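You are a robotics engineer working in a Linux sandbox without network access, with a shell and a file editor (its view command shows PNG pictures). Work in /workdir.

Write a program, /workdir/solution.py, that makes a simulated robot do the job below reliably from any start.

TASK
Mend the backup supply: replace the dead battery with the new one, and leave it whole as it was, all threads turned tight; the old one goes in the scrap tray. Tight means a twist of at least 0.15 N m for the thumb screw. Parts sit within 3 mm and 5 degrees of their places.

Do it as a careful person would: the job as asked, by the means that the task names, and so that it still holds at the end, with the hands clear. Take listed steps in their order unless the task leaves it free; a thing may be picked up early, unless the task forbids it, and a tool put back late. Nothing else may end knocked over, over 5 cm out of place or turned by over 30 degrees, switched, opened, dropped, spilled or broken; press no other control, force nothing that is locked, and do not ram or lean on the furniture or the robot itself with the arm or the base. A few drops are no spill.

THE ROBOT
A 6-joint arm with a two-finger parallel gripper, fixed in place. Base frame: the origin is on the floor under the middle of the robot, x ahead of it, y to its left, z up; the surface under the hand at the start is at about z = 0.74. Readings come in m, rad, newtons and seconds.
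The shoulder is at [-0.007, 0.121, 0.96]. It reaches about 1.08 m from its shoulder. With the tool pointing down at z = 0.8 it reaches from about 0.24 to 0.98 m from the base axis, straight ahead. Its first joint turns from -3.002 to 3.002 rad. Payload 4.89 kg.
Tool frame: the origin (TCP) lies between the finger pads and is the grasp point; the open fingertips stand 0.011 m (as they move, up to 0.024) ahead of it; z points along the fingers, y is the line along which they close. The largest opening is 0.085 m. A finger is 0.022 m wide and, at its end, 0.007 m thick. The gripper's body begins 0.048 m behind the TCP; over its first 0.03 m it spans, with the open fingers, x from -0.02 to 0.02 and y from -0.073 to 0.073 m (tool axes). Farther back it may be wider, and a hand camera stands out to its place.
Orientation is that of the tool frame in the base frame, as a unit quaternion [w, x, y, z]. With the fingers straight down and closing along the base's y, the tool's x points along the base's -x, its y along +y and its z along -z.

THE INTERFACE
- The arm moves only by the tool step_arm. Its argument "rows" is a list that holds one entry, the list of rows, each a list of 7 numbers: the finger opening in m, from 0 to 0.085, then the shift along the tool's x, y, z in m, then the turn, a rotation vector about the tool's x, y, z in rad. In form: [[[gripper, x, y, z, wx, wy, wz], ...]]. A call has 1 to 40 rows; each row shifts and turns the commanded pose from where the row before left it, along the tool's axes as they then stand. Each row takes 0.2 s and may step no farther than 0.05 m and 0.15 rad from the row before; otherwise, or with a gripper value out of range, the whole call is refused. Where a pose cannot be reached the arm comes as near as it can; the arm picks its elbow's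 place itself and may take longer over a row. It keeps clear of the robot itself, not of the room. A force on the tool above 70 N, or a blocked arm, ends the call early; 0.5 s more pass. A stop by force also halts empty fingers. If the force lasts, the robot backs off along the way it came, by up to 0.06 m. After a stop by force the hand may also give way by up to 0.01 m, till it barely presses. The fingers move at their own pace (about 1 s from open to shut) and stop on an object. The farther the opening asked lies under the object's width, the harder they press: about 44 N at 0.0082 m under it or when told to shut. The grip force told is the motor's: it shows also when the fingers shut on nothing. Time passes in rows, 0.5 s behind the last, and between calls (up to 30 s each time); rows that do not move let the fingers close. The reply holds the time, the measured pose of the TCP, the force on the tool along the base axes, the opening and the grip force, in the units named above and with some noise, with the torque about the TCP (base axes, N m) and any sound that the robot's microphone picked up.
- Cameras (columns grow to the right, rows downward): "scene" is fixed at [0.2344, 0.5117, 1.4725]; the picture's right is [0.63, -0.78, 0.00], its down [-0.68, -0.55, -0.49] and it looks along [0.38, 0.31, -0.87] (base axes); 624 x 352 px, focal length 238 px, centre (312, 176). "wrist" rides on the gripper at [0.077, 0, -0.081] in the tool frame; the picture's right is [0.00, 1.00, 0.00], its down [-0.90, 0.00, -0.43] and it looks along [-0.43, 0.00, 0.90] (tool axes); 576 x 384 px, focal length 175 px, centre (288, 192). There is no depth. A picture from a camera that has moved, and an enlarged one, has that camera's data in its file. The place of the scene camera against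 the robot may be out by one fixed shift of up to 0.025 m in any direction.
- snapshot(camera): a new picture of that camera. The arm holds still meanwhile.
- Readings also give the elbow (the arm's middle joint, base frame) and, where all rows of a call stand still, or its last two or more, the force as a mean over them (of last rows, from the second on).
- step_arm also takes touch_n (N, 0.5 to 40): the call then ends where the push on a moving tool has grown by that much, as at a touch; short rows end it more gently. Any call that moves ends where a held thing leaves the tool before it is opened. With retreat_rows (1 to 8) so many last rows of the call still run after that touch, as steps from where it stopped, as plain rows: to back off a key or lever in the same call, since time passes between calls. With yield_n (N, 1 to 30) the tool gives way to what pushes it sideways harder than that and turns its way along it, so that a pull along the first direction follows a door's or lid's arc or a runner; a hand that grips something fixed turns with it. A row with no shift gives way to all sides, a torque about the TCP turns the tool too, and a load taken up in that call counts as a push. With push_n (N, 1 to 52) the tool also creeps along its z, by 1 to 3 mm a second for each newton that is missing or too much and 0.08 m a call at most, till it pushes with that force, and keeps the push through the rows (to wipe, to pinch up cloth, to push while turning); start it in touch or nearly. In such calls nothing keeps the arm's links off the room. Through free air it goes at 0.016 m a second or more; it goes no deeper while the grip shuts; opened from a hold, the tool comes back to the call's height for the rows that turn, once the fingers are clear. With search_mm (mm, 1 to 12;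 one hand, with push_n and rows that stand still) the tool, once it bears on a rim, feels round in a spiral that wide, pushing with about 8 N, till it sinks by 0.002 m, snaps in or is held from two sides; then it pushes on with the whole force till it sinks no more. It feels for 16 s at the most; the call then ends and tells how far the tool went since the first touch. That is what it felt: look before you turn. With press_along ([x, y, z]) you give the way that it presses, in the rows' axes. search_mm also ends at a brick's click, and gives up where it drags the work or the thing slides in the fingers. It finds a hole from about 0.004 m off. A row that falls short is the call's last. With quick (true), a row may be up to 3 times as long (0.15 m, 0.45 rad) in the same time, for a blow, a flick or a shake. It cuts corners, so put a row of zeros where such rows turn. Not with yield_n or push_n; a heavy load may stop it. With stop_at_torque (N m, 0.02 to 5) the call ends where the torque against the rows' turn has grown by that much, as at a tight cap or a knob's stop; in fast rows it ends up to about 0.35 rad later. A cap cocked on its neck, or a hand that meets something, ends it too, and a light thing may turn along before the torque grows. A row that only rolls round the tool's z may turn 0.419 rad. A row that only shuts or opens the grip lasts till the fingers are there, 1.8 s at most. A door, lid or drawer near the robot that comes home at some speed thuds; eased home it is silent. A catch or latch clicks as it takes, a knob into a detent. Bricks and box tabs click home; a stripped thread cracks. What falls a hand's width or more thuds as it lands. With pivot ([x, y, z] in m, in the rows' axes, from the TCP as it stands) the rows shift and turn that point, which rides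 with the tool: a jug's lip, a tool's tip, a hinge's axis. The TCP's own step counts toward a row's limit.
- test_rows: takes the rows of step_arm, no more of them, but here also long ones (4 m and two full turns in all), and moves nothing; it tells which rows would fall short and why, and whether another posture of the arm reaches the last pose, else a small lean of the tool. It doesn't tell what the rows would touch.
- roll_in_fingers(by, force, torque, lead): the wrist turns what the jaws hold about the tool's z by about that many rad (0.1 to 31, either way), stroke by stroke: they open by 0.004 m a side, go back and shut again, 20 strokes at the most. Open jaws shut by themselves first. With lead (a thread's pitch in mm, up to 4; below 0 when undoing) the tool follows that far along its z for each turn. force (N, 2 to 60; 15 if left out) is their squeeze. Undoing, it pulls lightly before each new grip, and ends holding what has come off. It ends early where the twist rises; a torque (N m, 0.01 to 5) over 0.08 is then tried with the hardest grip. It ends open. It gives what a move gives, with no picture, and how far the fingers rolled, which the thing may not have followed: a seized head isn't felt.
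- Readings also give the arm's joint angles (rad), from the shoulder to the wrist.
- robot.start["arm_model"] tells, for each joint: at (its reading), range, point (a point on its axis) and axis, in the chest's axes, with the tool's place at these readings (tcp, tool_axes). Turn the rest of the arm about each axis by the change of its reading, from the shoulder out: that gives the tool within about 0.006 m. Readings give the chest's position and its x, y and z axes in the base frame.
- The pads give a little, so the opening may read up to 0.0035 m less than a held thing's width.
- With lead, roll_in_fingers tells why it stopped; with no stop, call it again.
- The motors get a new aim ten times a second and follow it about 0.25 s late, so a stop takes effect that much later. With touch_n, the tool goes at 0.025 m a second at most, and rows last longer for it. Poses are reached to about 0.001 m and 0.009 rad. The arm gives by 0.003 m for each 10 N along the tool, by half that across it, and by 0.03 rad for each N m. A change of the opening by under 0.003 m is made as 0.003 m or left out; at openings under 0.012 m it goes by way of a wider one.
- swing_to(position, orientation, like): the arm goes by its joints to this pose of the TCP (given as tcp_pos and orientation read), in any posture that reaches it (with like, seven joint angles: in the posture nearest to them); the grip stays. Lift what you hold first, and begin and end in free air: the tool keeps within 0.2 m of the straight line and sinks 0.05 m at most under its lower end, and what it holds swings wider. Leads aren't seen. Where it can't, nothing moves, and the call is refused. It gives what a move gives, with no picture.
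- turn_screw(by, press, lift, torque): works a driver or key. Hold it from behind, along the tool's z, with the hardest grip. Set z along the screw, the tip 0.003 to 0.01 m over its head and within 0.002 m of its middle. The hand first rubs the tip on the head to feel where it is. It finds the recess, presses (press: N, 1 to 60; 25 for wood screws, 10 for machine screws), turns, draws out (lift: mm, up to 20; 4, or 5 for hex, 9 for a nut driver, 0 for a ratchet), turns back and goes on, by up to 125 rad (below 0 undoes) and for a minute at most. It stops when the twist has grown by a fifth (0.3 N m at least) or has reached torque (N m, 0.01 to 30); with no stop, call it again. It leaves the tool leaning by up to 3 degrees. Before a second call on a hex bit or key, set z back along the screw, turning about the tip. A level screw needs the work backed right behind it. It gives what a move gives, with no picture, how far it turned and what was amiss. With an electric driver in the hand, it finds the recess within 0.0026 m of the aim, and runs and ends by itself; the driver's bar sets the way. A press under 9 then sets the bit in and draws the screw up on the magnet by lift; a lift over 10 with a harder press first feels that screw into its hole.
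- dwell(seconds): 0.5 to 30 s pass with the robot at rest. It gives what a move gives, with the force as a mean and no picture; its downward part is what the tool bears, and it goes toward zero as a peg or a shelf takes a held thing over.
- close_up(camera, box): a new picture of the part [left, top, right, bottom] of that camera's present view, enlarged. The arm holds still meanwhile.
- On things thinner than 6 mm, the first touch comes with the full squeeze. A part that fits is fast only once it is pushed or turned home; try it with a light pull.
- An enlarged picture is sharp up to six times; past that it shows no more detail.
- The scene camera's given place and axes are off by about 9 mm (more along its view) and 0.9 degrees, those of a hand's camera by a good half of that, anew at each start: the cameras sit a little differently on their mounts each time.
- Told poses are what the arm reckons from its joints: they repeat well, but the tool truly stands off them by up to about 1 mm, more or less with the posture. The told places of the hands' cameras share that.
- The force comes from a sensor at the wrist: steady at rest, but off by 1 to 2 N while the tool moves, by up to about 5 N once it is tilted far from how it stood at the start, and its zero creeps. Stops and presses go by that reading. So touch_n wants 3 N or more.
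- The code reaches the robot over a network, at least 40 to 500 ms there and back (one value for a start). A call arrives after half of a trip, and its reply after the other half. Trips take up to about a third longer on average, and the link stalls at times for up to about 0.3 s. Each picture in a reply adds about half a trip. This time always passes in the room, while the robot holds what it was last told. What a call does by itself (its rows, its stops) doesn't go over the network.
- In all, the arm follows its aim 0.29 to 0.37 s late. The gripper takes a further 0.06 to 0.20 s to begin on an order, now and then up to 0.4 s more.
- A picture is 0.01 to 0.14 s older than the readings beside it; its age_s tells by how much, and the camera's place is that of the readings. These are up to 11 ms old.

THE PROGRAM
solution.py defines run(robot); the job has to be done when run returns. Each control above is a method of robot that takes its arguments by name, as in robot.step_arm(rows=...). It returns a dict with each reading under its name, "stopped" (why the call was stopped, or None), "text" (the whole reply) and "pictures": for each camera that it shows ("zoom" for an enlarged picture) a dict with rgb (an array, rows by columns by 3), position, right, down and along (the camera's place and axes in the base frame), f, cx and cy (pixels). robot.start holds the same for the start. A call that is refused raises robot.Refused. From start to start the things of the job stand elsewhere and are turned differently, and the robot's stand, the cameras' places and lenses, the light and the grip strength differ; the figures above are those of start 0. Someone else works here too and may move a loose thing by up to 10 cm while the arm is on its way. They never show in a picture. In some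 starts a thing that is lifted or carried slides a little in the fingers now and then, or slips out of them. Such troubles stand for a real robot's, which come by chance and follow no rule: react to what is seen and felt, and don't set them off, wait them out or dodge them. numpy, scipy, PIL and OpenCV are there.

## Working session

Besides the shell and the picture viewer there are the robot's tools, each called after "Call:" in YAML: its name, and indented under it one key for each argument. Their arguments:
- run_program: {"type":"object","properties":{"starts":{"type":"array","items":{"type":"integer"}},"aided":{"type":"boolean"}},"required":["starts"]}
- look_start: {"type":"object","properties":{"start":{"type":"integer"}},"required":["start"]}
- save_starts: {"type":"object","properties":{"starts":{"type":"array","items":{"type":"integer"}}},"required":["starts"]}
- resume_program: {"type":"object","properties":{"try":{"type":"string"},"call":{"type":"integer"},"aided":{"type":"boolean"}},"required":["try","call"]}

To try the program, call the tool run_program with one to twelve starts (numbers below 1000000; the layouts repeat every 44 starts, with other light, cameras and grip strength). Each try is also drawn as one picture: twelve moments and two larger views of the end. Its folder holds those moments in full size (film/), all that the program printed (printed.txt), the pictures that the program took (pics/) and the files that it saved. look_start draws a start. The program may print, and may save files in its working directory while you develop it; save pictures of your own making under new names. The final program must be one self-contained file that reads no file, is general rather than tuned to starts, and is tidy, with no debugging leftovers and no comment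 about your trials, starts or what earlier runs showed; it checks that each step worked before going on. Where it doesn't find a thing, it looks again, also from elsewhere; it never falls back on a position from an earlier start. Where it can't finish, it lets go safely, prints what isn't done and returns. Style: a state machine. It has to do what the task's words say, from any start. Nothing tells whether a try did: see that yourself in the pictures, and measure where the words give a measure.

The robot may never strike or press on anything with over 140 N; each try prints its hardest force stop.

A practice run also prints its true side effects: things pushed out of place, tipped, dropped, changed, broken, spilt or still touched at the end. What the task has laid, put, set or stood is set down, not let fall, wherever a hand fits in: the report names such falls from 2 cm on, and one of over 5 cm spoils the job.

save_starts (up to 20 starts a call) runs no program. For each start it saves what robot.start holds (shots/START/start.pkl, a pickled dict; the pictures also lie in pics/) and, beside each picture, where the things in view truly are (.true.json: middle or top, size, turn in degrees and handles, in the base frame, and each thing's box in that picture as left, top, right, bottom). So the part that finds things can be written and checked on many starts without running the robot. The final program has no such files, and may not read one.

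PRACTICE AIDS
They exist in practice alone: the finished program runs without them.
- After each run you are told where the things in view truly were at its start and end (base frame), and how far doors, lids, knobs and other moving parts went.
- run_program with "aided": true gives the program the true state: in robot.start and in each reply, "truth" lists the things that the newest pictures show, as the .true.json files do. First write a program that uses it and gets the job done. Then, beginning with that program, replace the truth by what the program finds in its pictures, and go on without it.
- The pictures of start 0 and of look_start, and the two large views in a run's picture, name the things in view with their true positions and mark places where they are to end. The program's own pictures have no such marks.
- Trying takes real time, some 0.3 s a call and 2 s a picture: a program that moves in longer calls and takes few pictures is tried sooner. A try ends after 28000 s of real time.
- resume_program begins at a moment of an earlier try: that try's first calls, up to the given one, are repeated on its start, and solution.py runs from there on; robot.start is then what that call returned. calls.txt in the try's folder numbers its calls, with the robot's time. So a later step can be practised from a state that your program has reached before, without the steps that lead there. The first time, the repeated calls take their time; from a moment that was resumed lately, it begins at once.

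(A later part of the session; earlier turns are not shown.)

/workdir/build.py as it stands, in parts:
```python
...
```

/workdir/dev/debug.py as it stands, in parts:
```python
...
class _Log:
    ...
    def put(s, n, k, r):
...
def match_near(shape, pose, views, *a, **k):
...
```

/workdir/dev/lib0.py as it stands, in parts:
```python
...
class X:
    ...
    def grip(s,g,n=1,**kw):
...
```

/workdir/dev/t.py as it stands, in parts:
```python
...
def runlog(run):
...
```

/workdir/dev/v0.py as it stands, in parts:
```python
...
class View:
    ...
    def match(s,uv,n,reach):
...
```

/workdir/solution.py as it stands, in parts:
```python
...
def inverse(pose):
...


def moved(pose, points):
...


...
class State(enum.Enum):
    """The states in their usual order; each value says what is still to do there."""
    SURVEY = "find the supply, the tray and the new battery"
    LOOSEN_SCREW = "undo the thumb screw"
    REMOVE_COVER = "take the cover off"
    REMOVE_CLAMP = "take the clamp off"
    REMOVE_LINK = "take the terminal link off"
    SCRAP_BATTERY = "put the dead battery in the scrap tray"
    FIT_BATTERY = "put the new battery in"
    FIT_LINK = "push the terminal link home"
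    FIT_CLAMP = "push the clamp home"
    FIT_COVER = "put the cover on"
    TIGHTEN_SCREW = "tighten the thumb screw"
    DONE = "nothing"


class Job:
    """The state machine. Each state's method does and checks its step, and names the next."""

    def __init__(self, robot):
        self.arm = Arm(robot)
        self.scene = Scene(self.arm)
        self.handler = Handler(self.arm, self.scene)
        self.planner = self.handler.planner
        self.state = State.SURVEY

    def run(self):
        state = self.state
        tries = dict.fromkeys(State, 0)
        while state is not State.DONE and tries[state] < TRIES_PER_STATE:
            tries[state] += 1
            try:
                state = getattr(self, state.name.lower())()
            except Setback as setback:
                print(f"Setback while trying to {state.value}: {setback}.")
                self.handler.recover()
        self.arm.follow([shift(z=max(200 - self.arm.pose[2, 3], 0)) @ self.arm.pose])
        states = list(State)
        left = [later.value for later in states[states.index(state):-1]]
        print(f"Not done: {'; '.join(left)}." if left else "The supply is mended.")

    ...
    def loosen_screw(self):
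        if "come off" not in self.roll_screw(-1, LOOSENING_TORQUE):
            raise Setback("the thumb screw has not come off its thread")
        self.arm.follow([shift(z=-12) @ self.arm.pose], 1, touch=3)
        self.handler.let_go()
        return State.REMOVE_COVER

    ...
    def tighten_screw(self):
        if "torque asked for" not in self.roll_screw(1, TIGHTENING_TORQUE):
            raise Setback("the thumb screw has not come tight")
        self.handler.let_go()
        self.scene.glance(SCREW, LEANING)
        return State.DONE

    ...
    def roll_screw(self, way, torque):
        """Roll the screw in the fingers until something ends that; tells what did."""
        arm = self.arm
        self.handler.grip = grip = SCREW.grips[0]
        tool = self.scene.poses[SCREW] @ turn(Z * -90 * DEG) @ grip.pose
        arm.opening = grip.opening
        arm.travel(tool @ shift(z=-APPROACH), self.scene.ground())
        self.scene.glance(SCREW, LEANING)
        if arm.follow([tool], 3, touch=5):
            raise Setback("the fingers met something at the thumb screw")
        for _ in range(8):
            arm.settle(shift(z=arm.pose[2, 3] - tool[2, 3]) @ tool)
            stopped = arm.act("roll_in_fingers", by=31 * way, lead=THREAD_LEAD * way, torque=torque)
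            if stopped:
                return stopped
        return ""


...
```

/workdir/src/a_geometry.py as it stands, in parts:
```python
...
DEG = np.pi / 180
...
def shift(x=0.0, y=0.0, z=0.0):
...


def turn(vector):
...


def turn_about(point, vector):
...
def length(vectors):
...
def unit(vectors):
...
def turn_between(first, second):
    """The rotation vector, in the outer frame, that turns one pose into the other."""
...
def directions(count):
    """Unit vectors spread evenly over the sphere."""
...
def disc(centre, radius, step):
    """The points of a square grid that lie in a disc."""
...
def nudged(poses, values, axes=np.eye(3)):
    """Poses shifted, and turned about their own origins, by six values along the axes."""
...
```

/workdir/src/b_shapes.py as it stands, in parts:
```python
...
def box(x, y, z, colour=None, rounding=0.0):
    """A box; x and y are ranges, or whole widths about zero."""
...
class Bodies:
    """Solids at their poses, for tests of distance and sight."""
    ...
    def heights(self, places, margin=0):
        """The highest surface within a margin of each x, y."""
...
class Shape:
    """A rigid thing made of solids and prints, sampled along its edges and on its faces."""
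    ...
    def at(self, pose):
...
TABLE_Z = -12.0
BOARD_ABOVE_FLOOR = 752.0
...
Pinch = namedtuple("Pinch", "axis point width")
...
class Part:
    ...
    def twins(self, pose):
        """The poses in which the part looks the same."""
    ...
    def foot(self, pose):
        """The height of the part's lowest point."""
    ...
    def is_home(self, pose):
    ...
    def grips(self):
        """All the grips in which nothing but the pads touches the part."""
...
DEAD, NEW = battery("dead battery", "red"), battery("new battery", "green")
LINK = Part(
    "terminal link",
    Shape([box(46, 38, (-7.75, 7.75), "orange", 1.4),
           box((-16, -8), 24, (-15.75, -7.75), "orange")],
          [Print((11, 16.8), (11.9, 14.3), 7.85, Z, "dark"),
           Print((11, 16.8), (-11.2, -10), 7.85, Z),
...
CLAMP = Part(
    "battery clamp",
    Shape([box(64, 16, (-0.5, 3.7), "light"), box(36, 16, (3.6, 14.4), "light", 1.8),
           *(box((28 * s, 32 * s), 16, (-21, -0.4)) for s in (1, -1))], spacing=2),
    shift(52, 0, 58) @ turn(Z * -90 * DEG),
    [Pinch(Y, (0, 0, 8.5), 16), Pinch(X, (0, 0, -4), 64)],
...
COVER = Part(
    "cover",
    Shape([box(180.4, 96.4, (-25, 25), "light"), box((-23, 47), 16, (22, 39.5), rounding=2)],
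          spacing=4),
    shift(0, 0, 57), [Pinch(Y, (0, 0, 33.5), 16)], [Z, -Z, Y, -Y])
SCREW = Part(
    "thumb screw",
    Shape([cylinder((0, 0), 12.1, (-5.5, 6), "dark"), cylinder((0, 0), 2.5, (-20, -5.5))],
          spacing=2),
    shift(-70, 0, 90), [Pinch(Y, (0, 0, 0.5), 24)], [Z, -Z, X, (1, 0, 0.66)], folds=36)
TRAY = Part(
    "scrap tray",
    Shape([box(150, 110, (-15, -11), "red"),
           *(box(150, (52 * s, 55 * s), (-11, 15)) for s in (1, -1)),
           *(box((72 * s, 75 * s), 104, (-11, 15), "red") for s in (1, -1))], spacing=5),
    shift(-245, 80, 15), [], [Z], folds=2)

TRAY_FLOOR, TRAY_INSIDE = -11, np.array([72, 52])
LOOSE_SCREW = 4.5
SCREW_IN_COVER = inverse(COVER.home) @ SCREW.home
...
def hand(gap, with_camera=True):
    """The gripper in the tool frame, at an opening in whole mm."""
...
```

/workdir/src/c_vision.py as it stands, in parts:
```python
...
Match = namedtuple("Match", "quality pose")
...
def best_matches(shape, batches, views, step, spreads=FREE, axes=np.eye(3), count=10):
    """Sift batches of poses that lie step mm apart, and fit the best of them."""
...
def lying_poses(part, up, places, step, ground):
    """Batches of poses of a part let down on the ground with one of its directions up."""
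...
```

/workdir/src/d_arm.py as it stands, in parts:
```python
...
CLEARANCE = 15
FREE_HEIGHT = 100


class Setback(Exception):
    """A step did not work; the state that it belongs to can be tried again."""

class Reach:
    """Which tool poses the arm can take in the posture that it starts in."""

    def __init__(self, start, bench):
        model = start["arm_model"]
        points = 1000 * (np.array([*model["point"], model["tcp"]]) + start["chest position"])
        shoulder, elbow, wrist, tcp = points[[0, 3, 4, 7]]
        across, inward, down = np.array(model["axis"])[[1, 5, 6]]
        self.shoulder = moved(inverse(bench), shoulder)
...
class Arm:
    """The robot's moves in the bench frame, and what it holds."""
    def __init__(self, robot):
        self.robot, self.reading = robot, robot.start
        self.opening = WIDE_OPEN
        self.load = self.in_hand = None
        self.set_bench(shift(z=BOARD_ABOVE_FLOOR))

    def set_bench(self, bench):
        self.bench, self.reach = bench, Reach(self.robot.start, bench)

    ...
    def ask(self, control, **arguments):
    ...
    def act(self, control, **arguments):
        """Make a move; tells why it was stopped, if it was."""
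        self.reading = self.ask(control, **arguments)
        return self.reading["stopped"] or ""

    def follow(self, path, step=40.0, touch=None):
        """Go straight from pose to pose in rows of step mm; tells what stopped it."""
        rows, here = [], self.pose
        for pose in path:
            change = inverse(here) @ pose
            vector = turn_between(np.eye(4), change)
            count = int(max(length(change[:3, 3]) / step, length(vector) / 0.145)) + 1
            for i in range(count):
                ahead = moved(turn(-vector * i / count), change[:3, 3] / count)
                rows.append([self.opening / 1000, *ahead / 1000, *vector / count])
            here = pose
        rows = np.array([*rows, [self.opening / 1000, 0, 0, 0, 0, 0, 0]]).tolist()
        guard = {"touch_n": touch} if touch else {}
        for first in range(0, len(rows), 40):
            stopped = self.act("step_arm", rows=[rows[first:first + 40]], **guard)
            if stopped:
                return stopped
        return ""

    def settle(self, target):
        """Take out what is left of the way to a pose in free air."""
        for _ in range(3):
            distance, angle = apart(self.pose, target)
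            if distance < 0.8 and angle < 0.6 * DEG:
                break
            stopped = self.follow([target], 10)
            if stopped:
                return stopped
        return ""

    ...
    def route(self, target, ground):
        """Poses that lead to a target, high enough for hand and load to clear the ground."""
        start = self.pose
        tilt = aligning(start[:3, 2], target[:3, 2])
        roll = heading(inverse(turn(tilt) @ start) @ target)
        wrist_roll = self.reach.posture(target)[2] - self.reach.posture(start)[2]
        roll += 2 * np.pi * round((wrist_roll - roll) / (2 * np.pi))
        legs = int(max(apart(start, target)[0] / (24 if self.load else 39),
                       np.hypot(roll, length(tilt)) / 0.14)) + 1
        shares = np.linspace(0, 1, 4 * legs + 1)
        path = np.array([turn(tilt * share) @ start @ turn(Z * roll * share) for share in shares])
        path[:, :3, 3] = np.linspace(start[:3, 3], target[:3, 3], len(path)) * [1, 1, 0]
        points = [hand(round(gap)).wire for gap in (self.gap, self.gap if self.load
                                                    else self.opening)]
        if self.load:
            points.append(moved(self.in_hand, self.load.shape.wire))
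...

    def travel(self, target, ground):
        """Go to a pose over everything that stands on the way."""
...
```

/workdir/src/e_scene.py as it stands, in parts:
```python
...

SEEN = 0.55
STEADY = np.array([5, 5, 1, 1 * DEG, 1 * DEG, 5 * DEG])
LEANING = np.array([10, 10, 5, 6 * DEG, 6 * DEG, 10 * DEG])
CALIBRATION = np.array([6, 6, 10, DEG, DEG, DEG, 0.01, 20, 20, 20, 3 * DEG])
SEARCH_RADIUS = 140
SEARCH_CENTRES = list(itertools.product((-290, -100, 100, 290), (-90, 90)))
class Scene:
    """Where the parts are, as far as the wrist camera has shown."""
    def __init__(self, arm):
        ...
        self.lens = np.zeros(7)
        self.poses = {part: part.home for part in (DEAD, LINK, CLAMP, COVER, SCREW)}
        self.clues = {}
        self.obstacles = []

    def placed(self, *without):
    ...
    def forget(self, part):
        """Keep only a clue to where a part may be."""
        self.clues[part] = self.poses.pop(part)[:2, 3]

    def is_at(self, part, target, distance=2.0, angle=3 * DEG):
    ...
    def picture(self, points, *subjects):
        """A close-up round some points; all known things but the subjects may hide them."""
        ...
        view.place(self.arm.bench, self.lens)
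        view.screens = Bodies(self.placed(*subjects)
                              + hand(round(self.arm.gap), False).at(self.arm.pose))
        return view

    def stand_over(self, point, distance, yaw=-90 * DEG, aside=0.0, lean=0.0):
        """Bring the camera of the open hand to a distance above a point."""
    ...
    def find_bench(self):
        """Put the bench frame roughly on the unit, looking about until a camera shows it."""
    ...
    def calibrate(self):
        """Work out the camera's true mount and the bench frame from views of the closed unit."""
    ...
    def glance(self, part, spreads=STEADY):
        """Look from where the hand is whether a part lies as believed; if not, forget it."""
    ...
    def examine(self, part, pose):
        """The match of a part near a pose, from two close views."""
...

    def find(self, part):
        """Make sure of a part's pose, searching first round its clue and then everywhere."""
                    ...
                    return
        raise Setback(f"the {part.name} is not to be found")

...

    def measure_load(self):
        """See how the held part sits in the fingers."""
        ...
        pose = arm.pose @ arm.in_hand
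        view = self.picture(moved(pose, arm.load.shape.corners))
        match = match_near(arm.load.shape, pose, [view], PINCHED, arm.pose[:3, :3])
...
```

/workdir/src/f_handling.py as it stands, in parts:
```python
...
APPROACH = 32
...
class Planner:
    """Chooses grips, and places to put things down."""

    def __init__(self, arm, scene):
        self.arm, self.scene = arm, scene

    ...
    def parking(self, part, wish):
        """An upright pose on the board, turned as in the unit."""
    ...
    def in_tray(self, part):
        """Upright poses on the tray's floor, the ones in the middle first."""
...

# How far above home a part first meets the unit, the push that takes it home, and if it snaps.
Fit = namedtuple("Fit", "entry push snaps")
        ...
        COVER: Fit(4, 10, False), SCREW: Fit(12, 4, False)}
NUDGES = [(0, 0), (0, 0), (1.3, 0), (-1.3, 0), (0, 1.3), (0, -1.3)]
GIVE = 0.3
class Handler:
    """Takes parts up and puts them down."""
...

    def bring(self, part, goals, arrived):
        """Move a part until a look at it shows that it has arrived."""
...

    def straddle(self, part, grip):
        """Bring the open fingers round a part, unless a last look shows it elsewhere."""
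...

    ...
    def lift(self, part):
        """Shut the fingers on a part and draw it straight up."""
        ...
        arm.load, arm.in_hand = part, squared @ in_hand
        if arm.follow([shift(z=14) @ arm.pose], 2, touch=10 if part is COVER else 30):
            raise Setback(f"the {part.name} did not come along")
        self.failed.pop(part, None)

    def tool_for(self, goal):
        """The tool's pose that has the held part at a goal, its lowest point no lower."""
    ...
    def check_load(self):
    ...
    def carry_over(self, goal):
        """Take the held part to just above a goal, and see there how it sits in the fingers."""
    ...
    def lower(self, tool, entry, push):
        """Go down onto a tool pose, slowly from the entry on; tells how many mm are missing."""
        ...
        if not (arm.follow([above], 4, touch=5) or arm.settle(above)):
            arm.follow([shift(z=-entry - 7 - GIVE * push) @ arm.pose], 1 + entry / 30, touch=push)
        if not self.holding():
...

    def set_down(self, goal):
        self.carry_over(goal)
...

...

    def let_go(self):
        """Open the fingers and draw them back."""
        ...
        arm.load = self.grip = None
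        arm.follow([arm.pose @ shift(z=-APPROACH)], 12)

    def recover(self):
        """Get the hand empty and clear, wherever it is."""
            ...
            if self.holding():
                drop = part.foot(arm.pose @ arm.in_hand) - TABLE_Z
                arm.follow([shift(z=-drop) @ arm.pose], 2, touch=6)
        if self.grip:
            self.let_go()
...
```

View /workdir/pics/m.png

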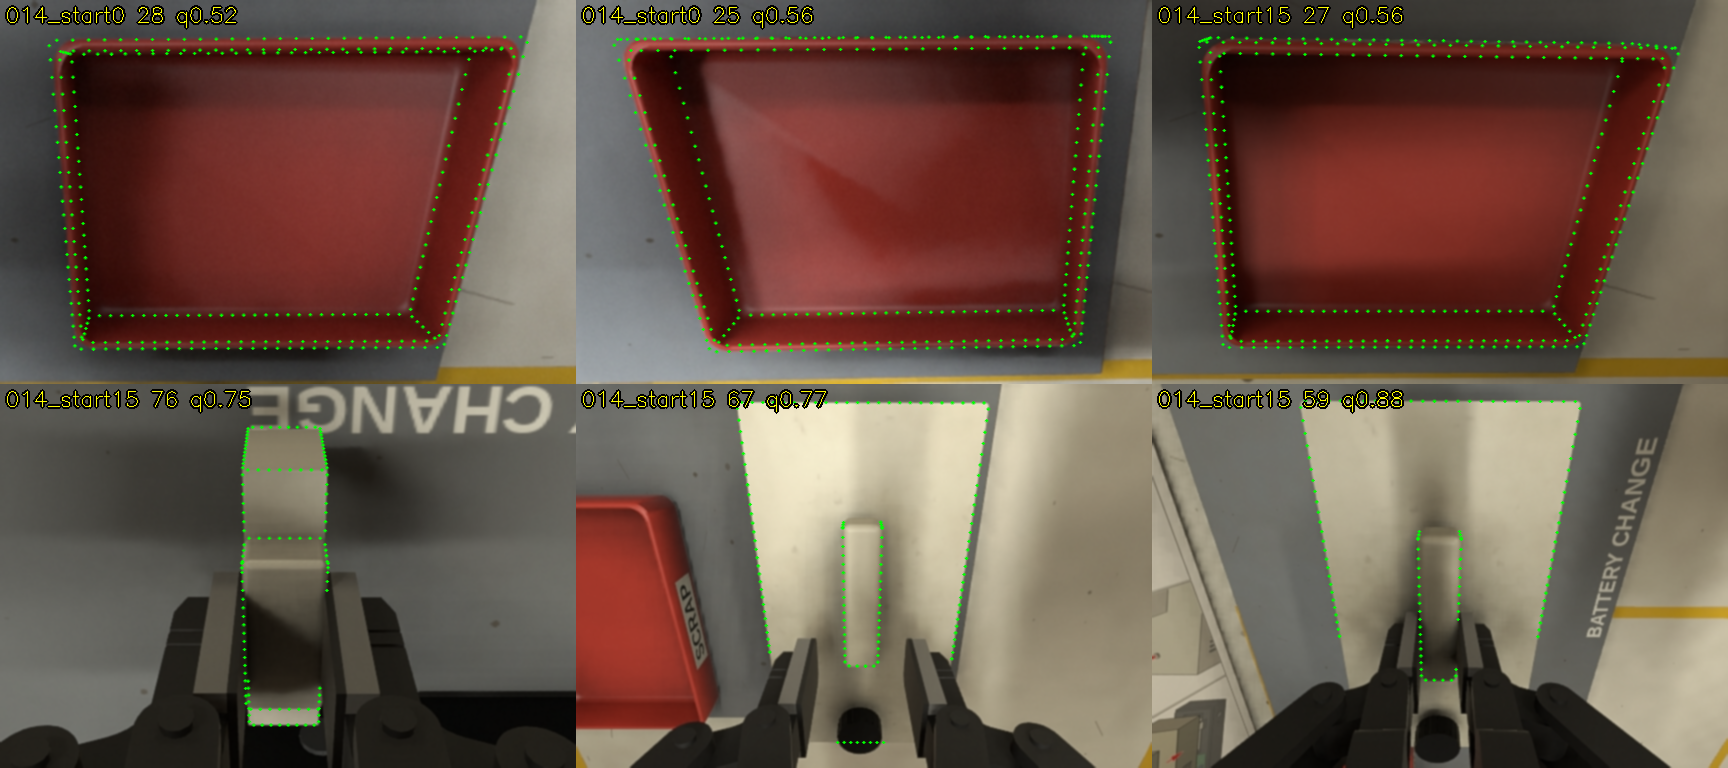

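```bash
cd /workdir && cat > /tmp/a.py <<'E'
exec(open('/workdir/dev/t.py').read())
for run in ('014_start0','014_start15'):
    L=runlog(run)
    for i,(n,k,r) in enumerate(L):
        if 'heard' in r['text']: print(run,i,[l for l in r['text'].split('\n') if 'heard' in l], r.get('heard'))
        if 50<i<90 and r.get('pictures'):
            B=L[-1][2]['state']['bench']
            print(i,[(t['name'],np.round(moved(inverse(B),np.array(t['centre'])*1000)).tolist(),t['yaw'],t['tilt']) for t in r['truth'] if t['name'] in('thumb screw','supply cover')])
L=runlog('014_start0'); print(L[62][2]['text'])
E
python /tmp/a.py; grep -n -i -B1 -A3 'gap=15' runs/005_start0/printed.txt | cut -c1-250 | head -20;  grep -A25 'def run' runs/005_start0/solution.py
```

```text
57 [('supply cover', [1.0, -0.0, 66.0], -45.0, 0), ('thumb screw', [-69.0, 1.0, 88.0], 75.0, 0)]
70 [('supply cover', [0.0, 1.0, 66.0], -45.0, 0), ('thumb screw', [-69.0, 1.0, 88.0], 75.0, 0)]
73 [('supply cover', [0.0, 1.0, 66.0], -45.0, 0), ('thumb screw', [-69.0, 1.0, 88.0], 75.0, 0)]
75 [('supply cover', [0.0, 1.0, 66.0], -45.0, 0), ('thumb screw', [-69.0, 1.0, 88.0], 75.0, 0)]
77 [('supply cover', [0.0, 1.0, 66.0], -45.0, 0), ('thumb screw', [-69.0, 1.0, 88.0], 75.0, 0)]
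79 [('supply cover', [0.0, 1.0, 66.0], -45.0, 0), ('thumb screw', [-69.0, 1.0, 88.0], 75.0, 0)]
85 [('supply cover', [1.0, -0.0, 79.0], -45.0, 0), ('thumb screw', [-68.0, -0.0, 98.0], 75.0, 0)]
88 [('supply cover', [-220.0, -79.0, 49.0], 135.0, 0), ('thumb screw', [-151.0, -80.0, 68.0], -105.0, 0)]
014_start0 104 ['heard: pop'] pop
014_start0 117 ['heard: pop'] pop
54 [('supply cover', [0.0, 1.0, 65.0], -45.0, 0), ('thumb screw', [-70.0, 0.0, 87.0], 44.0, 0)]
59 [('supply cover', [0.0, -1.0, 78.0], -45.0, 0), ('thumb screw', [-70.0, 0.0, 97.0], 44.0, 0)]
62 [('supply cover', [-220.0, -79.0, 47.0], -45.0, 0), ('thumb screw', [-289.0, -79.0, 66.0], 44.0, 0)]
67 [('supply cover', [-219.0, -79.0, 32.0], -45.0, 0), ('thumb screw', [-289.0, -78.0, 51.0], 44.0, 0)]
70 [('supply cover', [-219.0, -79.0, 32.0], -45.0, 0), ('thumb screw', [-289.0, -78.0, 51.0], 44.0, 0)]
014_start15 73 ['heard: pop'] pop
74 [('supply cover', [-219.0, -79.0, 32.0], -45.0, 0), ('thumb screw', [-289.0, -78.0, 51.0], 44.0, 0)]
76 [('supply cover', [-219.0, -79.0, 32.0], -45.0, 0), ('thumb screw', [-289.0, -78.0, 51.0], 44.0, 0)]
84 [('supply cover', [-219.0, -79.0, 32.0], -45.0, 0), ('thumb screw', [-289.0, -78.0, 51.0], 44.0, 0)]
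86 [('supply cover', [-219.0, -79.0, 32.0], -45.0, 0), ('thumb screw', [-289.0, -78.0, 51.0], 44.0, 0)]
014_start15 89 ['heard: pop'] pop
t: 321.0
tcp_pos: [0.424, 0.6017, 0.865]
orientation: [0.0, 0.923, -0.385, 0.0]
force: [0.3, 0.6, -1.9]
moment: [-0.08, 0.03, 0.01]
finger_gap: 0.0158
gripper_force: 43.3
joint angles: [0.834, 0.632, 0.0, 1.463, 2.094, 1.571, -1.515]
elbow: [0.2231, 0.1911, 1.3029]
joints allow a turn about the tool's z of: [4.538, -1.396]
chest position: [-0.0, -0.0002, 0.96]
chest axes: [[1.0, 0.0, 0.0], [0.0, 1.0, 0.0], [0.0, 0.0, 1.0]]
stopped in row 6: the force on the tool changed by as much as was asked; the commanded pose now lies on the row's line, as far along as the tool got
9-#go t=228.7 p=[ 10.3   0.1 109.6] yaw=0.1 z=[ 0.007 -0.001] F=[ 0.3  0.6 -0.1] M=[-0.08  0.03  0.01] gap=30.4 gf=0.2 j6=-1.536 stop=None ["joints allow a turn about the tool's z of: [4.538, -1.396]"]
10:#grip t=231.2 p=[ 10.3   0.1 109.7] yaw=0.1 z=[ 0.008 -0.003] F=[0.4 0.4 0.3] M=[-0.14  0.06  0.01] gap=15.8 gf=43.8 j6=-1.536 stop=None ['mean force: [0.46, 0.11, 0.11]', "joints allow a turn about the tool's z of: [4.538, -1.396]"]
11:#go t=234.0 p=[  9.8  -0.1 125.6] yaw=0.1 z=[ 0.001 -0.002] F=[ 0.5  0.1 -2.7] M=[-0.    0.06 -0.01] gap=15.8 gf=44.3 j6=-1.538 stop=None ["joints allow a turn about the tool's z of: [4.538, -1.396]"]
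12-   T supply cover [-0.2 -0.2 80. ] [0.18, 0.096, 0.065] yaw 0.0 tilt 1 [ 47. 114.] {}
13-   T thumb screw [-70.2   0.5 100. ] [0.024, 0.024, 0.026] yaw 161.0 tilt 1 [ 87. 112.] {}
14:#go t=237.5 p=[ 10.   -0.3 189.7] yaw=0.1 z=[-0.004  0.005] F=[ 0.1 -0.5 -1.3] M=[ 0.06 -0.01 -0.02] gap=15.8 gf=43.8 j6=-1.539 stop=None ['mean force: [-0.25, -0.11, -2.02]', "joints allow a turn about the tool's z of: [4.538, -1.396]"]
15-   T supply cover [ -0.9   0.5 144. ] [0.18, 0.096, 0.065] yaw 0.0 tilt 1 [110. 178.] {}
16-   T thumb screw [-70.2   0.5 164. ] [0.024, 0.024, 0.026] yaw 161.0 tilt 1 [151. 177.] {}
17:#go t=242.6 p=[   9.9 -199.8  189.5] yaw=0.1 z=[ 0.003 -0.001] F=[-0.2  0.1 -2.2] M=[ 0.   -0.04  0.01] gap=15.8 gf=43.5 j6=-1.522 stop=None ['mean force: [-0.32, -0.03, -2.12]', "joints allow a turn about the tool's z of: [4.538, -1.396]"]
18-   T new battery [228.9  15.3  29. ] [0.097, 0.043, 0.059] yaw -114.0 tilt 0 [ 0. 58.] {}
19-   T supply cover [  -0.2 -199.6  144. ] [0.18, 0.096, 0.065] yaw 0.0 tilt 0 [111. 177.] {}
20-   T thumb screw [ -70.9 -199.6  163. ] [0.024, 0.024, 0.026] yaw 161.0 tilt 0 [150. 176.] {}
def run(robot):
    x=X(robot,(0.4243,0.6010),g=0.015)
    x.go([-70,0,110],71,touch_n=3,step=2)
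    x.snap();x.truth('screw','cover')
    x.grip(40)
    x.go([-70,0,150],71)
    x.snap();x.truth('screw','cover')
    x.zoom([-70,0,90],30)
    x.go([10,0,150],0)
    x.go([10,0,110],0,touch_n=4,g=30)
    x.snap()
    x.grip(0)
    x.snap()
    x.go([10,0,125],0,step=3)
    x.snap();x.truth('screw','cover')
    x.go([10,0,190],0,step=10,hold=3)
    x.snap();x.truth('screw','cover')
    x.zoom([0,0,80],100,'scene')
    x.go([10,-200,190],0,step=20,hold=3)
    x.zoom([0,0,50],70,'scene')
    x.snap('scene');x.truth()
```

```bash
cd /workdir && python - <<'E'
def edit(fn,*pairs):
    s=open(fn).read()
    for a,b in pairs:
        assert s.count(a)==1,(fn,a,s.count(a))
        s=s.replace(a,b)
    open(fn,'w').write(s)
open('dev/ed.py','w').write('''def edit(fn,*pairs):
    import glob
    fn=glob.glob(f'/workdir/src/{fn}_*.py')[0] if len(fn)==1 else fn
    s=open(fn).read()
    for p in pairs:
        if len(p)==3:
            assert s.count(p[0])==1,(fn,p[0],s.count(p[0]))
            i=s.index(p[0]); j=s.index(p[1],i) if p[1] else len(s); s=s[:i]+p[2]+s[j:]
        else:
            assert s.count(p[0])==1,(fn,p[0],s.count(p[0]))
            s=s.replace(*p)
    open(fn,'w').write(s)
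''')
exec(open('dev/ed.py').read())
edit('b',('''    shift(-70, 0, 90), [Pinch(Y, (0, 0, 0.5), 24)], [Z, -Z, X, (1, 0, 0.66)], folds=36)''','''    shift(-70, 0, 94.5), [Pinch(Y, (0, 0, 0.5), 24)], [(1, 0, 0.66), Z, -Z, X], folds=36)'''),
('''    Shape([box(150, 110, (-15, -11), "red"),''','    shift(-245','''    Shape([box(150, 110, (-15, -11), "red", 1.5),
           *(box(150, (52 * s, 55 * s), (-13, 15), None, 1.5) for s in (1, -1)),
           *(box((72 * s, 75 * s), 108, (-13, 15), "red", 1.5) for s in (1, -1))], spacing=5),
'''),
('LOOSE_SCREW = 4.5','BOARD = ','''TIGHT_SCREW = shift(z=-4.5) @ SCREW.home
SCREW_IN_COVER = inverse(COVER.home) @ shift(z=1) @ TIGHT_SCREW
'''))
edit('d',('''        self.set_bench(shift(z=BOARD_ABOVE_FLOOR))

    def set_bench(self, bench):
''','''        self.bench = shift(z=BOARD_ABOVE_FLOOR)
        self.reach, self.aim = Reach(robot.start, self.bench), self.pose

    def set_bench(self, bench):
        self.aim = inverse(bench) @ self.bench @ self.aim
'''),
('''        self.reading = self.ask(control, **arguments)
        return self.reading["stopped"] or ""
''','''        self.reading = self.ask(control, **arguments)
        error = np.r_[(self.pose - self.aim)[:3, 3], turn_between(self.aim, self.pose)]
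        self.aim = nudged(self.aim, error - 0.7 * error * (np.abs(error) < PLAY))
        return self.reading["stopped"] or ""
'''),
('''        """Make a move; tells why it was stopped, if it was."""
''','''        """Make a move; tells why it was stopped, if it was.

        Rows count from the commanded pose, which is never told. aim follows it, and is
        drawn to the measured pose: gently within the arm's play, else at once.
        """
'''),
('FREE_HEIGHT = 100\n','FREE_HEIGHT = 100\nPLAY = np.repeat([1.0, 0.6 * DEG], 3)\n'),
('        rows, here = [], self.pose','    def settle','''        aims = [self.aim]
        for pose in path:
            here = aims[-1]
            change = np.r_[(pose - here)[:3, 3], turn_between(here, pose)]
            count = int(max(length(change[:3]) / step, length(change[3:]) / 0.145)) + 1
            aims += [nudged(here, change * (i + 1) / count) for i in range(count)]
        aims.append(aims[-1])
        steps = [inverse(before) @ after for before, after in itertools.pairwise(aims)]
        rows = [np.r_[self.opening / 1000, s[:3, 3] / 1000, turn_between(np.eye(4), s)].tolist()
                for s in steps]
        guard = {"touch_n": touch} if touch else {}
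        for first in range(0, len(rows), 40):
            self.aim = aims[min(first + 40, len(rows))]
            stopped = self.act("step_arm", rows=[rows[first:first + 40]], **guard)
            if stopped:
                return stopped
        return ""

    def rise(self, height, step=40.0, touch=None):
        """Go straight up, or down by a height below zero."""
        return self.follow([shift(z=height) @ self.aim], step, touch)

'''),
('distance < 0.8 and angle < 0.6 * DEG','distance < 1 and angle < 0.6 * DEG'),
('''        start = self.pose
        tilt''','''        start = self.aim
        tilt'''))
edit('e',('SEEN = 0.55','SEEN, SURE = 0.55, 0.72'),
('''(DEAD, LINK, CLAMP, COVER, SCREW)}
''','''(DEAD, LINK, CLAMP, COVER)}
        self.poses[SCREW] = TIGHT_SCREW
'''),
('self.poses.pop(part)[:2, 3]','self.poses.pop(part)'),
('''        view.screens = Bodies(self.placed(*subjects)
                              + hand(round(self.arm.gap), False).at(self.arm.pose))
''','''        screens = self.placed(*subjects) + hand(round(self.arm.gap), False).at(self.arm.pose)
        if self.arm.load and self.arm.load not in subjects:
            screens += self.arm.load.shape.at(self.arm.pose @ self.arm.in_hand)
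        view.screens = Bodies(screens)
'''),
('moved(pose, arm.load.shape.corners))','moved(pose, arm.load.shape.corners), arm.load)'),
('    def find(self, part):','    def measure_load','''    def confirm(self, part):
        """Go and see whether a part still lies as believed, and find it if not."""
        if part in self.poses:
            self.stand_over(self.poses[part][:3, 3], 160 + part.shape.radius / 2)
            self.glance(part)
        self.find(part)

    def find(self, part):
        """Search for a part whose pose isn't known: first round its clue, then everywhere."""
        if part in self.poses:
            return
        clue = self.clues[part][:2, 3]
        for centre in [clue, *sorted(SEARCH_CENTRES, key=lambda c: length(c - clue))]:
            best = Match(SEEN, None)
            for guess in self._guesses(part, np.array([*centre, 25])):
                if guess.quality > 0.8 * best.quality:
                    best = max(best, self.examine(part, guess.pose), key=lambda m: m.quality)
                if best.quality > SURE:
                    break
            if best.pose is not None:
                self.poses[part] = min(part.twins(best.pose), key=lambda pose: abs(pose[2, 1]))
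                return
        raise Setback(f"the {part.name} is not to be found")

    def _guesses(self, part, centre):
        """Matches of a part round a centre: at its clue, at rest, then leaning any way."""
        step = np.clip(part.shape.radius / 7, 4, 12)
        places, ground, views = disc(centre, SEARCH_RADIUS, step), self.ground(part), []
        area = disc(centre, SEARCH_RADIUS + part.shape.radius / 2, 20)
        for aside in (45, -45):
            self.stand_over(centre, 260, aside=aside)
            views.append(self.picture(np.c_[area, np.zeros(len(area))], part))

        def best_of(ups, spreads):
            return max((best_matches(part.shape, lying_poses(part, up, places, step, ground),
                                     views, step, spreads, count=3)[0] for up in ups),
                       key=lambda match: match.quality)

        yield match_near(part.shape, self.clues[part], views, LEANING)
        yield best_of(part.rests, RESTING)
        if part.pinches:
            yield best_of(directions(40), LEANING)

'''),
('LEANING = ','RESTING = np.array([10, 10, 3, 1 * DEG, 1 * DEG, 10 * DEG])\nLEANING = '))
edit('f',('    def bring(self','    def straddle','''    def bring(self, part, goals, arrived, holder=None):
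        """Move a part until a look shows that it has arrived; a holder is what it goes into."""
        for _ in range(6):
            self.scene.find(part)
            if arrived():
                return
            plan = self.planner.plan(part, goals(), self.failed.get(part, []))
            if self.straddle(part, plan.grip):
                origin = self.scene.poses[part]
                self.lift(part)
                if not self.put(plan.goal, holder):
                    self.put(origin)
                    raise Setback(f"the place for the {part.name} is not as it was")
        if part not in self.scene.poses or not arrived():
            raise Setback(f"the {part.name} does not come to lie as it should")

'''),
('''        if arm.follow([shift(z=14) @ arm.pose], 2, touch=10 if part is COVER else 30):
''','''        pull = 12 if part is COVER else 30
        if arm.rise(14, 2, pull) and arm.rise(10, 1, pull):
'''),
('arm.follow([shift(z=-entry - 7 - GIVE * push) @ arm.pose], 1 + entry / 30, touch=push)','arm.rise(-entry - 7 - GIVE * push, 1 + entry / 30, push)'),
('    def set_down(','    def let_go','''    def put(self, goal, holder=None):
        """Leave the held part at a goal and look at it there, unless the place has changed."""
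        scene, part = self.scene, self.arm.load
        self.carry_over(goal)
        if holder:
            believed = scene.poses[holder]
            if not (scene.glance(holder) and scene.is_at(holder, believed, 4)):
                return False
        if part.is_home(goal):
            self.fit(goal)
        elif not self.set_down(goal):
            return False
        self.let_go()
        scene.glance(part, LEANING)
        return True

    def set_down(self, goal):
        """Lower the held part onto a goal; if something is in the way, note that."""
        missing = self.lower(self.tool_for(goal), 0, 7)
        if missing > 8:
            self.scene.obstacles.append((box(40, 40, (0, 1)), shift(*goal[:2, 3])))
        return missing <= 8

    def fit(self, home):
        """Push the held part home, trying again close by where it bears on a rim."""
        arm, fit = self.arm, FITS[self.arm.load]
        for attempt, nudge in enumerate(NUDGES):
            if attempt:
                arm.rise(8, 3)
                self.check_load()
            tool = self.tool_for(shift(*nudge) @ home)
            arm.settle(shift(z=arm.aim[2, 3] - tool[2, 3]) @ tool)
            if self.lower(tool, fit.entry, fit.push) < 2.5 or "snap" in arm.reading["text"]:
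                return

'''),
('arm.follow([arm.pose @ shift(z=-APPROACH)], 12)','arm.follow([arm.aim @ shift(z=-APPROACH)], 12)'),
('''                drop = part.foot(arm.pose @ arm.in_hand) - TABLE_Z
                arm.follow([shift(z=-drop) @ arm.pose], 2, touch=6)
''','''                arm.rise(TABLE_Z - part.foot(arm.pose @ arm.in_hand), 2, touch=6)
'''),
('# How far above home','NUDGES =','''# How far above its home a part first meets the unit, and the push in N that takes it home.
Fit = namedtuple("Fit", "entry push")
FITS = {DEAD: Fit(31, 12), NEW: Fit(31, 12), LINK: Fit(8, 32), CLAMP: Fit(7, 32),
        COVER: Fit(4, 10), SCREW: Fit(8, 4)}
'''))
E
cat > src/g_job.py <<'E'
# ---------------------------------------------------------------- the job

PARKING = {COVER: (-220, -80), CLAMP: (70, -105), LINK: (-40, -105), SCREW: (170, -90)}
THREAD_LEAD = 0.8
LOOSENING_TORQUE, TIGHTENING_TORQUE = 0.5, 0.3
TRIES_PER_STATE = 6


class State(enum.Enum):
    """The states in their usual order, each with what is to be done in it."""
    SURVEY = "find the supply and the new battery"
    LOOSEN_SCREW = "undo the thumb screw"
    REMOVE_COVER = "take the cover off"
    KEEP_SCREW = "see that the thumb screw is safe"
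    REMOVE_CLAMP = "take the clamp off"
    REMOVE_LINK = "take the terminal link off"
    SCRAP_BATTERY = "put the dead battery in the scrap tray"
    FIT_BATTERY = "put the new battery in"
    FIT_LINK = "push the terminal link home"
    FIT_CLAMP = "push the clamp home"
    FIT_COVER = "put the cover on"
    FIT_SCREW = "set the thumb screw on its thread"
    TIGHTEN_SCREW = "tighten the thumb screw"
    INSPECT = "check the finished work"
    DONE = "nothing"


class Job:
    """The state machine. Each state's method does and checks its step, and names the next."""

    def __init__(self, robot):
        self.arm = Arm(robot)
        self.scene = Scene(self.arm)
        self.planner = Planner(self.arm, self.scene)
        self.handler = Handler(self.arm, self.scene, self.planner)
        self.state = State.SURVEY
        self.tries = dict.fromkeys(State, 0)

    def run(self):
        while self.state is not State.DONE and self.tries[self.state] < TRIES_PER_STATE:
            self.tries[self.state] += 1
            try:
                self.state = getattr(self, self.state.name.lower())()
            except Setback as setback:
                print(f"Setback while trying to {self.state.value}: {setback}.")
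                self.handler.recover()
        self.arm.rise(max(200 - self.arm.pose[2, 3], 0))
        states = list(State)
        left = [state.value for state in states[states.index(self.state):-1]]
        print(f"Not done: {'; '.join(left)}." if left else "The supply is mended.")

    def survey(self):
        self.scene.find_bench()
        self.scene.calibrate()
        self.scene.find(NEW)
        return State.LOOSEN_SCREW

    def loosen_screw(self):
        """The undone screw is left standing in the cover's hole, and goes along with it."""
        if "come off" not in self.roll_screw(-1, LOOSENING_TORQUE):
            raise Setback("the thumb screw has not come off its thread")
        self.arm.opening = 15
        self.arm.follow([shift(z=-14) @ self.arm.aim @ turn(Z * -5 * DEG)], 1, touch=3)
        self.handler.let_go()
        self.scene.poses[SCREW] = SCREW.home
        return State.REMOVE_COVER

    def remove_cover(self):
        self.scene.confirm(TRAY)
        try:
            self.with_screw(self.park)
        except Stuck:
            self.handler.recover()
            self.scene.poses.update({COVER: COVER.home, SCREW: SCREW.home})
            return State.LOOSEN_SCREW
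        return State.KEEP_SCREW

    def keep_screw(self):
        self.scene.confirm(SCREW)
        if not self.screw_rides():
            self.park(SCREW)
        return State.FIT_COVER if self.scene.is_at(NEW, NEW.home) else State.REMOVE_CLAMP

    def remove_clamp(self):
        self.park(CLAMP)
        return State.REMOVE_LINK

    def remove_link(self):
        self.park(LINK)
        return State.SCRAP_BATTERY

    def scrap_battery(self):
        self.scene.confirm(TRAY)
        self.handler.bring(DEAD, lambda: self.planner.in_tray(DEAD), self.is_scrapped, TRAY)
        return State.INSPECT if self.scene.is_at(NEW, NEW.home) else State.FIT_BATTERY

    def fit_battery(self):
        self.fit(NEW)
        return State.FIT_LINK

    def fit_link(self):
        self.fit(LINK)
        return State.FIT_CLAMP

    def fit_clamp(self):
        self.fit(CLAMP)
        return State.FIT_COVER

    def fit_cover(self):
        self.with_screw(self.fit)
        return State.FIT_SCREW

    def fit_screw(self):
        """A screw that is nowhere to be seen may have fallen into the unit."""
        try:
            self.scene.confirm(SCREW)
        except Missing:
            return State.REMOVE_COVER
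        self.fit(SCREW)
        return State.TIGHTEN_SCREW

    def tighten_screw(self):
        if "torque asked for" not in self.roll_screw(1, TIGHTENING_TORQUE):
            raise Setback("the thumb screw has not come tight")
        self.handler.let_go()
        self.scene.poses[SCREW] = TIGHT_SCREW
        return State.INSPECT

    def inspect(self):
        for part in (SCREW, COVER, TRAY, DEAD):
            self.scene.confirm(part)
        if not (self.scene.is_at(SCREW, TIGHT_SCREW, 2, 10 * DEG)
                and self.scene.is_at(COVER, COVER.home)):
            return State.LOOSEN_SCREW
        return State.DONE if self.is_scrapped() else State.SCRAP_BATTERY

    def park(self, part):
        """Put a part down in the open on the board."""
        def is_parked():
            pose = self.scene.poses[part]
            around = self.scene.ground(part).heights(moved(pose, part.shape.wire), 14)
            return pose[2, :3] @ part.rests[0] > np.cos(10 * DEG) and around.max() <= 0

        self.handler.bring(part, lambda: self.planner.parking(part, PARKING[part]), is_parked)

    def fit(self, part):
        """Put a part in its place in the unit."""
        self.handler.bring(part, lambda: part.twins(part.home),
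                           lambda: self.scene.is_at(part, part.home))
        self.scene.poses[part] = part.home

    def screw_rides(self):
        return self.scene.is_at(SCREW, self.scene.poses[COVER] @ SCREW_IN_COVER, 6, 15 * DEG)

    def with_screw(self, move):
        """Move the cover; unless the screw is known to lie elsewhere, expect it in the hole."""
        if COVER in self.scene.poses and self.screw_rides():
            self.scene.forget(SCREW)
        move(COVER)
        self.scene.poses.setdefault(SCREW, self.scene.poses[COVER] @ SCREW_IN_COVER)

    def is_scrapped(self):
        pose = inverse(self.scene.poses[TRAY]) @ self.scene.poses[DEAD]
        inside = np.all(np.abs(moved(pose, DEAD.shape.corners)[:, :2]) < TRAY_INSIDE + 3)
        return inside and pose[2, 3] < TRAY_FLOOR + 31

    def roll_screw(self, way, torque):
        """Roll the screw in the fingers until something ends that; tells what did."""
        arm = self.arm
        self.handler.grip = grip = SCREW.grips[0]
        tool = shift(*self.scene.poses[SCREW][:3, 3]) @ turn(Z * -90 * DEG) @ grip.pose
        arm.opening = grip.opening
        arm.travel(tool @ shift(z=-APPROACH), self.scene.ground())
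        if arm.follow([tool], 3, touch=5):
            raise Setback("the fingers met something at the thumb screw")
        for _ in range(6):
            arm.follow([turn_about(arm.aim[:3, 3], turn_between(arm.aim, tool))])
            arm.settle(shift(z=arm.aim[2, 3] - tool[2, 3]) @ tool)
            stopped = arm.act("roll_in_fingers", by=31 * way, lead=THREAD_LEAD * way, torque=torque)
            if stopped:
                return stopped
        return ""


def run(robot):
    Job(robot).run()
E
python - <<'E'
exec(open('/workdir/dev/ed.py').read())
edit('d',('class Reach:','''class Stuck(Setback):
    """A part does not come along with the fingers."""


class Missing(Setback):
    """A part is nowhere to be seen."""


class Reach:'''))
edit('e',('raise Setback(f"the {part.name} is not to be found")','raise Missing(f"the {part.name} is not to be found")'),
('''(DEAD, LINK, CLAMP, COVER)}''','''(DEAD, LINK, CLAMP, COVER, TRAY)}'''),
('self.clues = {}','self.clues = {NEW: shift(*TRAY.home[:3, 3] * (-1, 1, 1))}'),
('''            self.glance(part)
        self.find(part)''','''            self.glance(part, RESTING)
        self.find(part)'''))
edit('f',('raise Setback(f"the {part.name} did not come along")','raise Stuck(f"the {part.name} did not come along")'),
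('''    def __init__(self, arm, scene):
        self.arm, self.scene, self.planner = arm, scene, Planner(arm, scene)''','''    def __init__(self, arm, scene, planner):
        self.arm, self.scene, self.planner = arm, scene, planner'''))
edit('g',('''            arm.follow([turn_about(arm.aim[:3, 3], turn_between(arm.aim, tool))])
''',''))
E
cat > dev/d.sh <<'E'
#!/bin/bash
# d.sh run [from to] : digest of a debug log
f=/workdir/runs/$1/debug.txt
if [ -z "$2" ]; then grep -v '^  ' $f | cut -c1-190; else awk -v a=$2 -v b=$3 '{n=($1=="SEE")?$2:$1} n+0>0{c=n+0} c>=a && c<=b' $f | sed 's/the force on the tool changed by as much as was asked.*got/TOUCH/; s/the force on the tool changed by as much as was asked; the commanded pose now lies on the row.s line,\?/TOUCH/' | cut -c1-210; fi
E
chmod +x dev/d.sh; python build.py
```

```text
1656 lines
```

Call:
run_program:
  starts: [0,15]
  aided: true

```text
start 0: the program ran to its end; ended at 2705 s after 1151 calls; force stops 0; side effects: none; picture: runs/015_start0/film.png
truly, at the start (base frame, m): new battery middle [0.597, 0.45, 0.781], turned -159.0 degrees; supply cover middle [0.424, 0.601, 0.816], turned -45.0 degrees; thumb screw middle [0.375, 0.651, 0.835], turned -45.0 degrees; ups scrap top [0.308, 0.831, 0.756], turned -45.0 degrees; backup supply unit middle [0.424, 0.601, 0.791], turned -45.0 degrees; grey job board middle [0.431, 0.608, 0.746], turned -45.0 degrees
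truly, at the end (base frame, m): new battery middle [0.443, 0.582, 0.786], turned -47.0 degrees; supply cover middle [0.215, 0.703, 0.784], turned -45.0 degrees; terminal link middle [0.407, 0.62, 0.813], turned -47.0 degrees; battery clamp middle [0.46, 0.564, 0.807], turned -46.0 degrees; thumb screw middle [0.165, 0.752, 0.803], turned 77.0 degrees; dead battery middle [0.31, 0.833, 0.785], turned -45.0 degrees; ups scrap top [0.31, 0.833, 0.756], turned -45.0 degrees; backup supply unit middle [0.424, 0.602, 0.791], turned -46.0 degrees; grey job board middle [0.434, 0.611, 0.746], turned -45.0 degrees; backup supply leaflet middle [0.639, 0.794, 0.873], turned -45.0 degrees; scrap tray middle [0.31, 0.833, 0.767], turned -45.0 degrees
Setback while trying to put the new battery in: the hand did not get where it should: stopped in row 5: the held thing left the tool; the commanded pose is now the measured one.
Setback while trying to push the clamp home: the battery clamp does not come to lie as it should.
Setback while trying to push the clamp home: the battery clamp does not come to lie as it should.
Setback while trying to push the clamp home: the battery clamp does not come to lie as it should.
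Setback while trying to push the clamp home: the battery clamp does not come to lie as it should.
Setback while trying to push the clamp home: the battery clamp does not come to lie as it should.
Setback while trying to push the clamp home: the battery clamp does not come to lie as it should.
Not done: push the clamp home; put the cover on; set the thumb screw on its thread; tighten the thumb screw; check the finished work.

start 15: the program ran to its end; ended at 2717 s after 1355 calls; force stops 0; side effects: none; picture: runs/015_start15/film.png
truly, at the start (base frame, m): new battery middle [0.926, 0.441, 0.781], turned -38.0 degrees; supply cover middle [0.601, 0.566, 0.816], turned -45.0 degrees; thumb screw middle [0.552, 0.615, 0.835], turned -45.0 degrees; ups scrap top [0.484, 0.795, 0.756], turned -45.0 degrees; backup supply unit middle [0.601, 0.566, 0.791], turned -45.0 degrees; grey job board middle [0.608, 0.573, 0.746], turned -45.0 degrees
truly, at the end (base frame, m): new battery middle [0.621, 0.549, 0.786], turned -43.0 degrees; supply cover middle [0.393, 0.669, 0.784], turned -45.0 degrees; terminal link middle [0.582, 0.584, 0.814], turned -42.0 degrees; battery clamp middle [0.579, 0.445, 0.769], turned -45.0 degrees; thumb screw middle [0.343, 0.718, 0.803], turned 46.0 degrees; dead battery middle [0.5, 0.787, 0.785], turned -45.0 degrees; backup supply unit middle [0.599, 0.567, 0.791], turned -42.0 degrees; grey job board middle [0.611, 0.576, 0.746], turned -45.0 degrees; scrap tray middle [0.488, 0.799, 0.767], turned -45.0 degrees; backup supply leaflet middle [0.792, 0.788, 0.873], turned -47.0 degrees
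Setback while trying to put the dead battery in the scrap tray: the place for the dead battery is not as it was.
Setback while trying to put the new battery in: the new battery is not in the fingers as it was.
Setback while trying to put the new battery in: the new battery is not in the fingers as it was.
Setback while trying to put the new battery in: the new battery is not in the fingers as it was.
Setback while trying to push the terminal link home: the terminal link does not come to lie as it should.
Setback while trying to push the terminal link home: the terminal link does not come to lie as it should.
Setback while trying to push the terminal link home: the terminal link does not come to lie as it should.
Setback while trying to push the terminal link home: the terminal link does not come to lie as it should.
Setback while trying to push the terminal link home: the terminal link does not come to lie as it should.
Setback while trying to push the terminal link home: the terminal link is not in the fingers as it was.
Not done: push the terminal link home; push the clamp home; put the cover on; set the thumb screw on its thread; tighten the thumb screw; check the finished work.
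```

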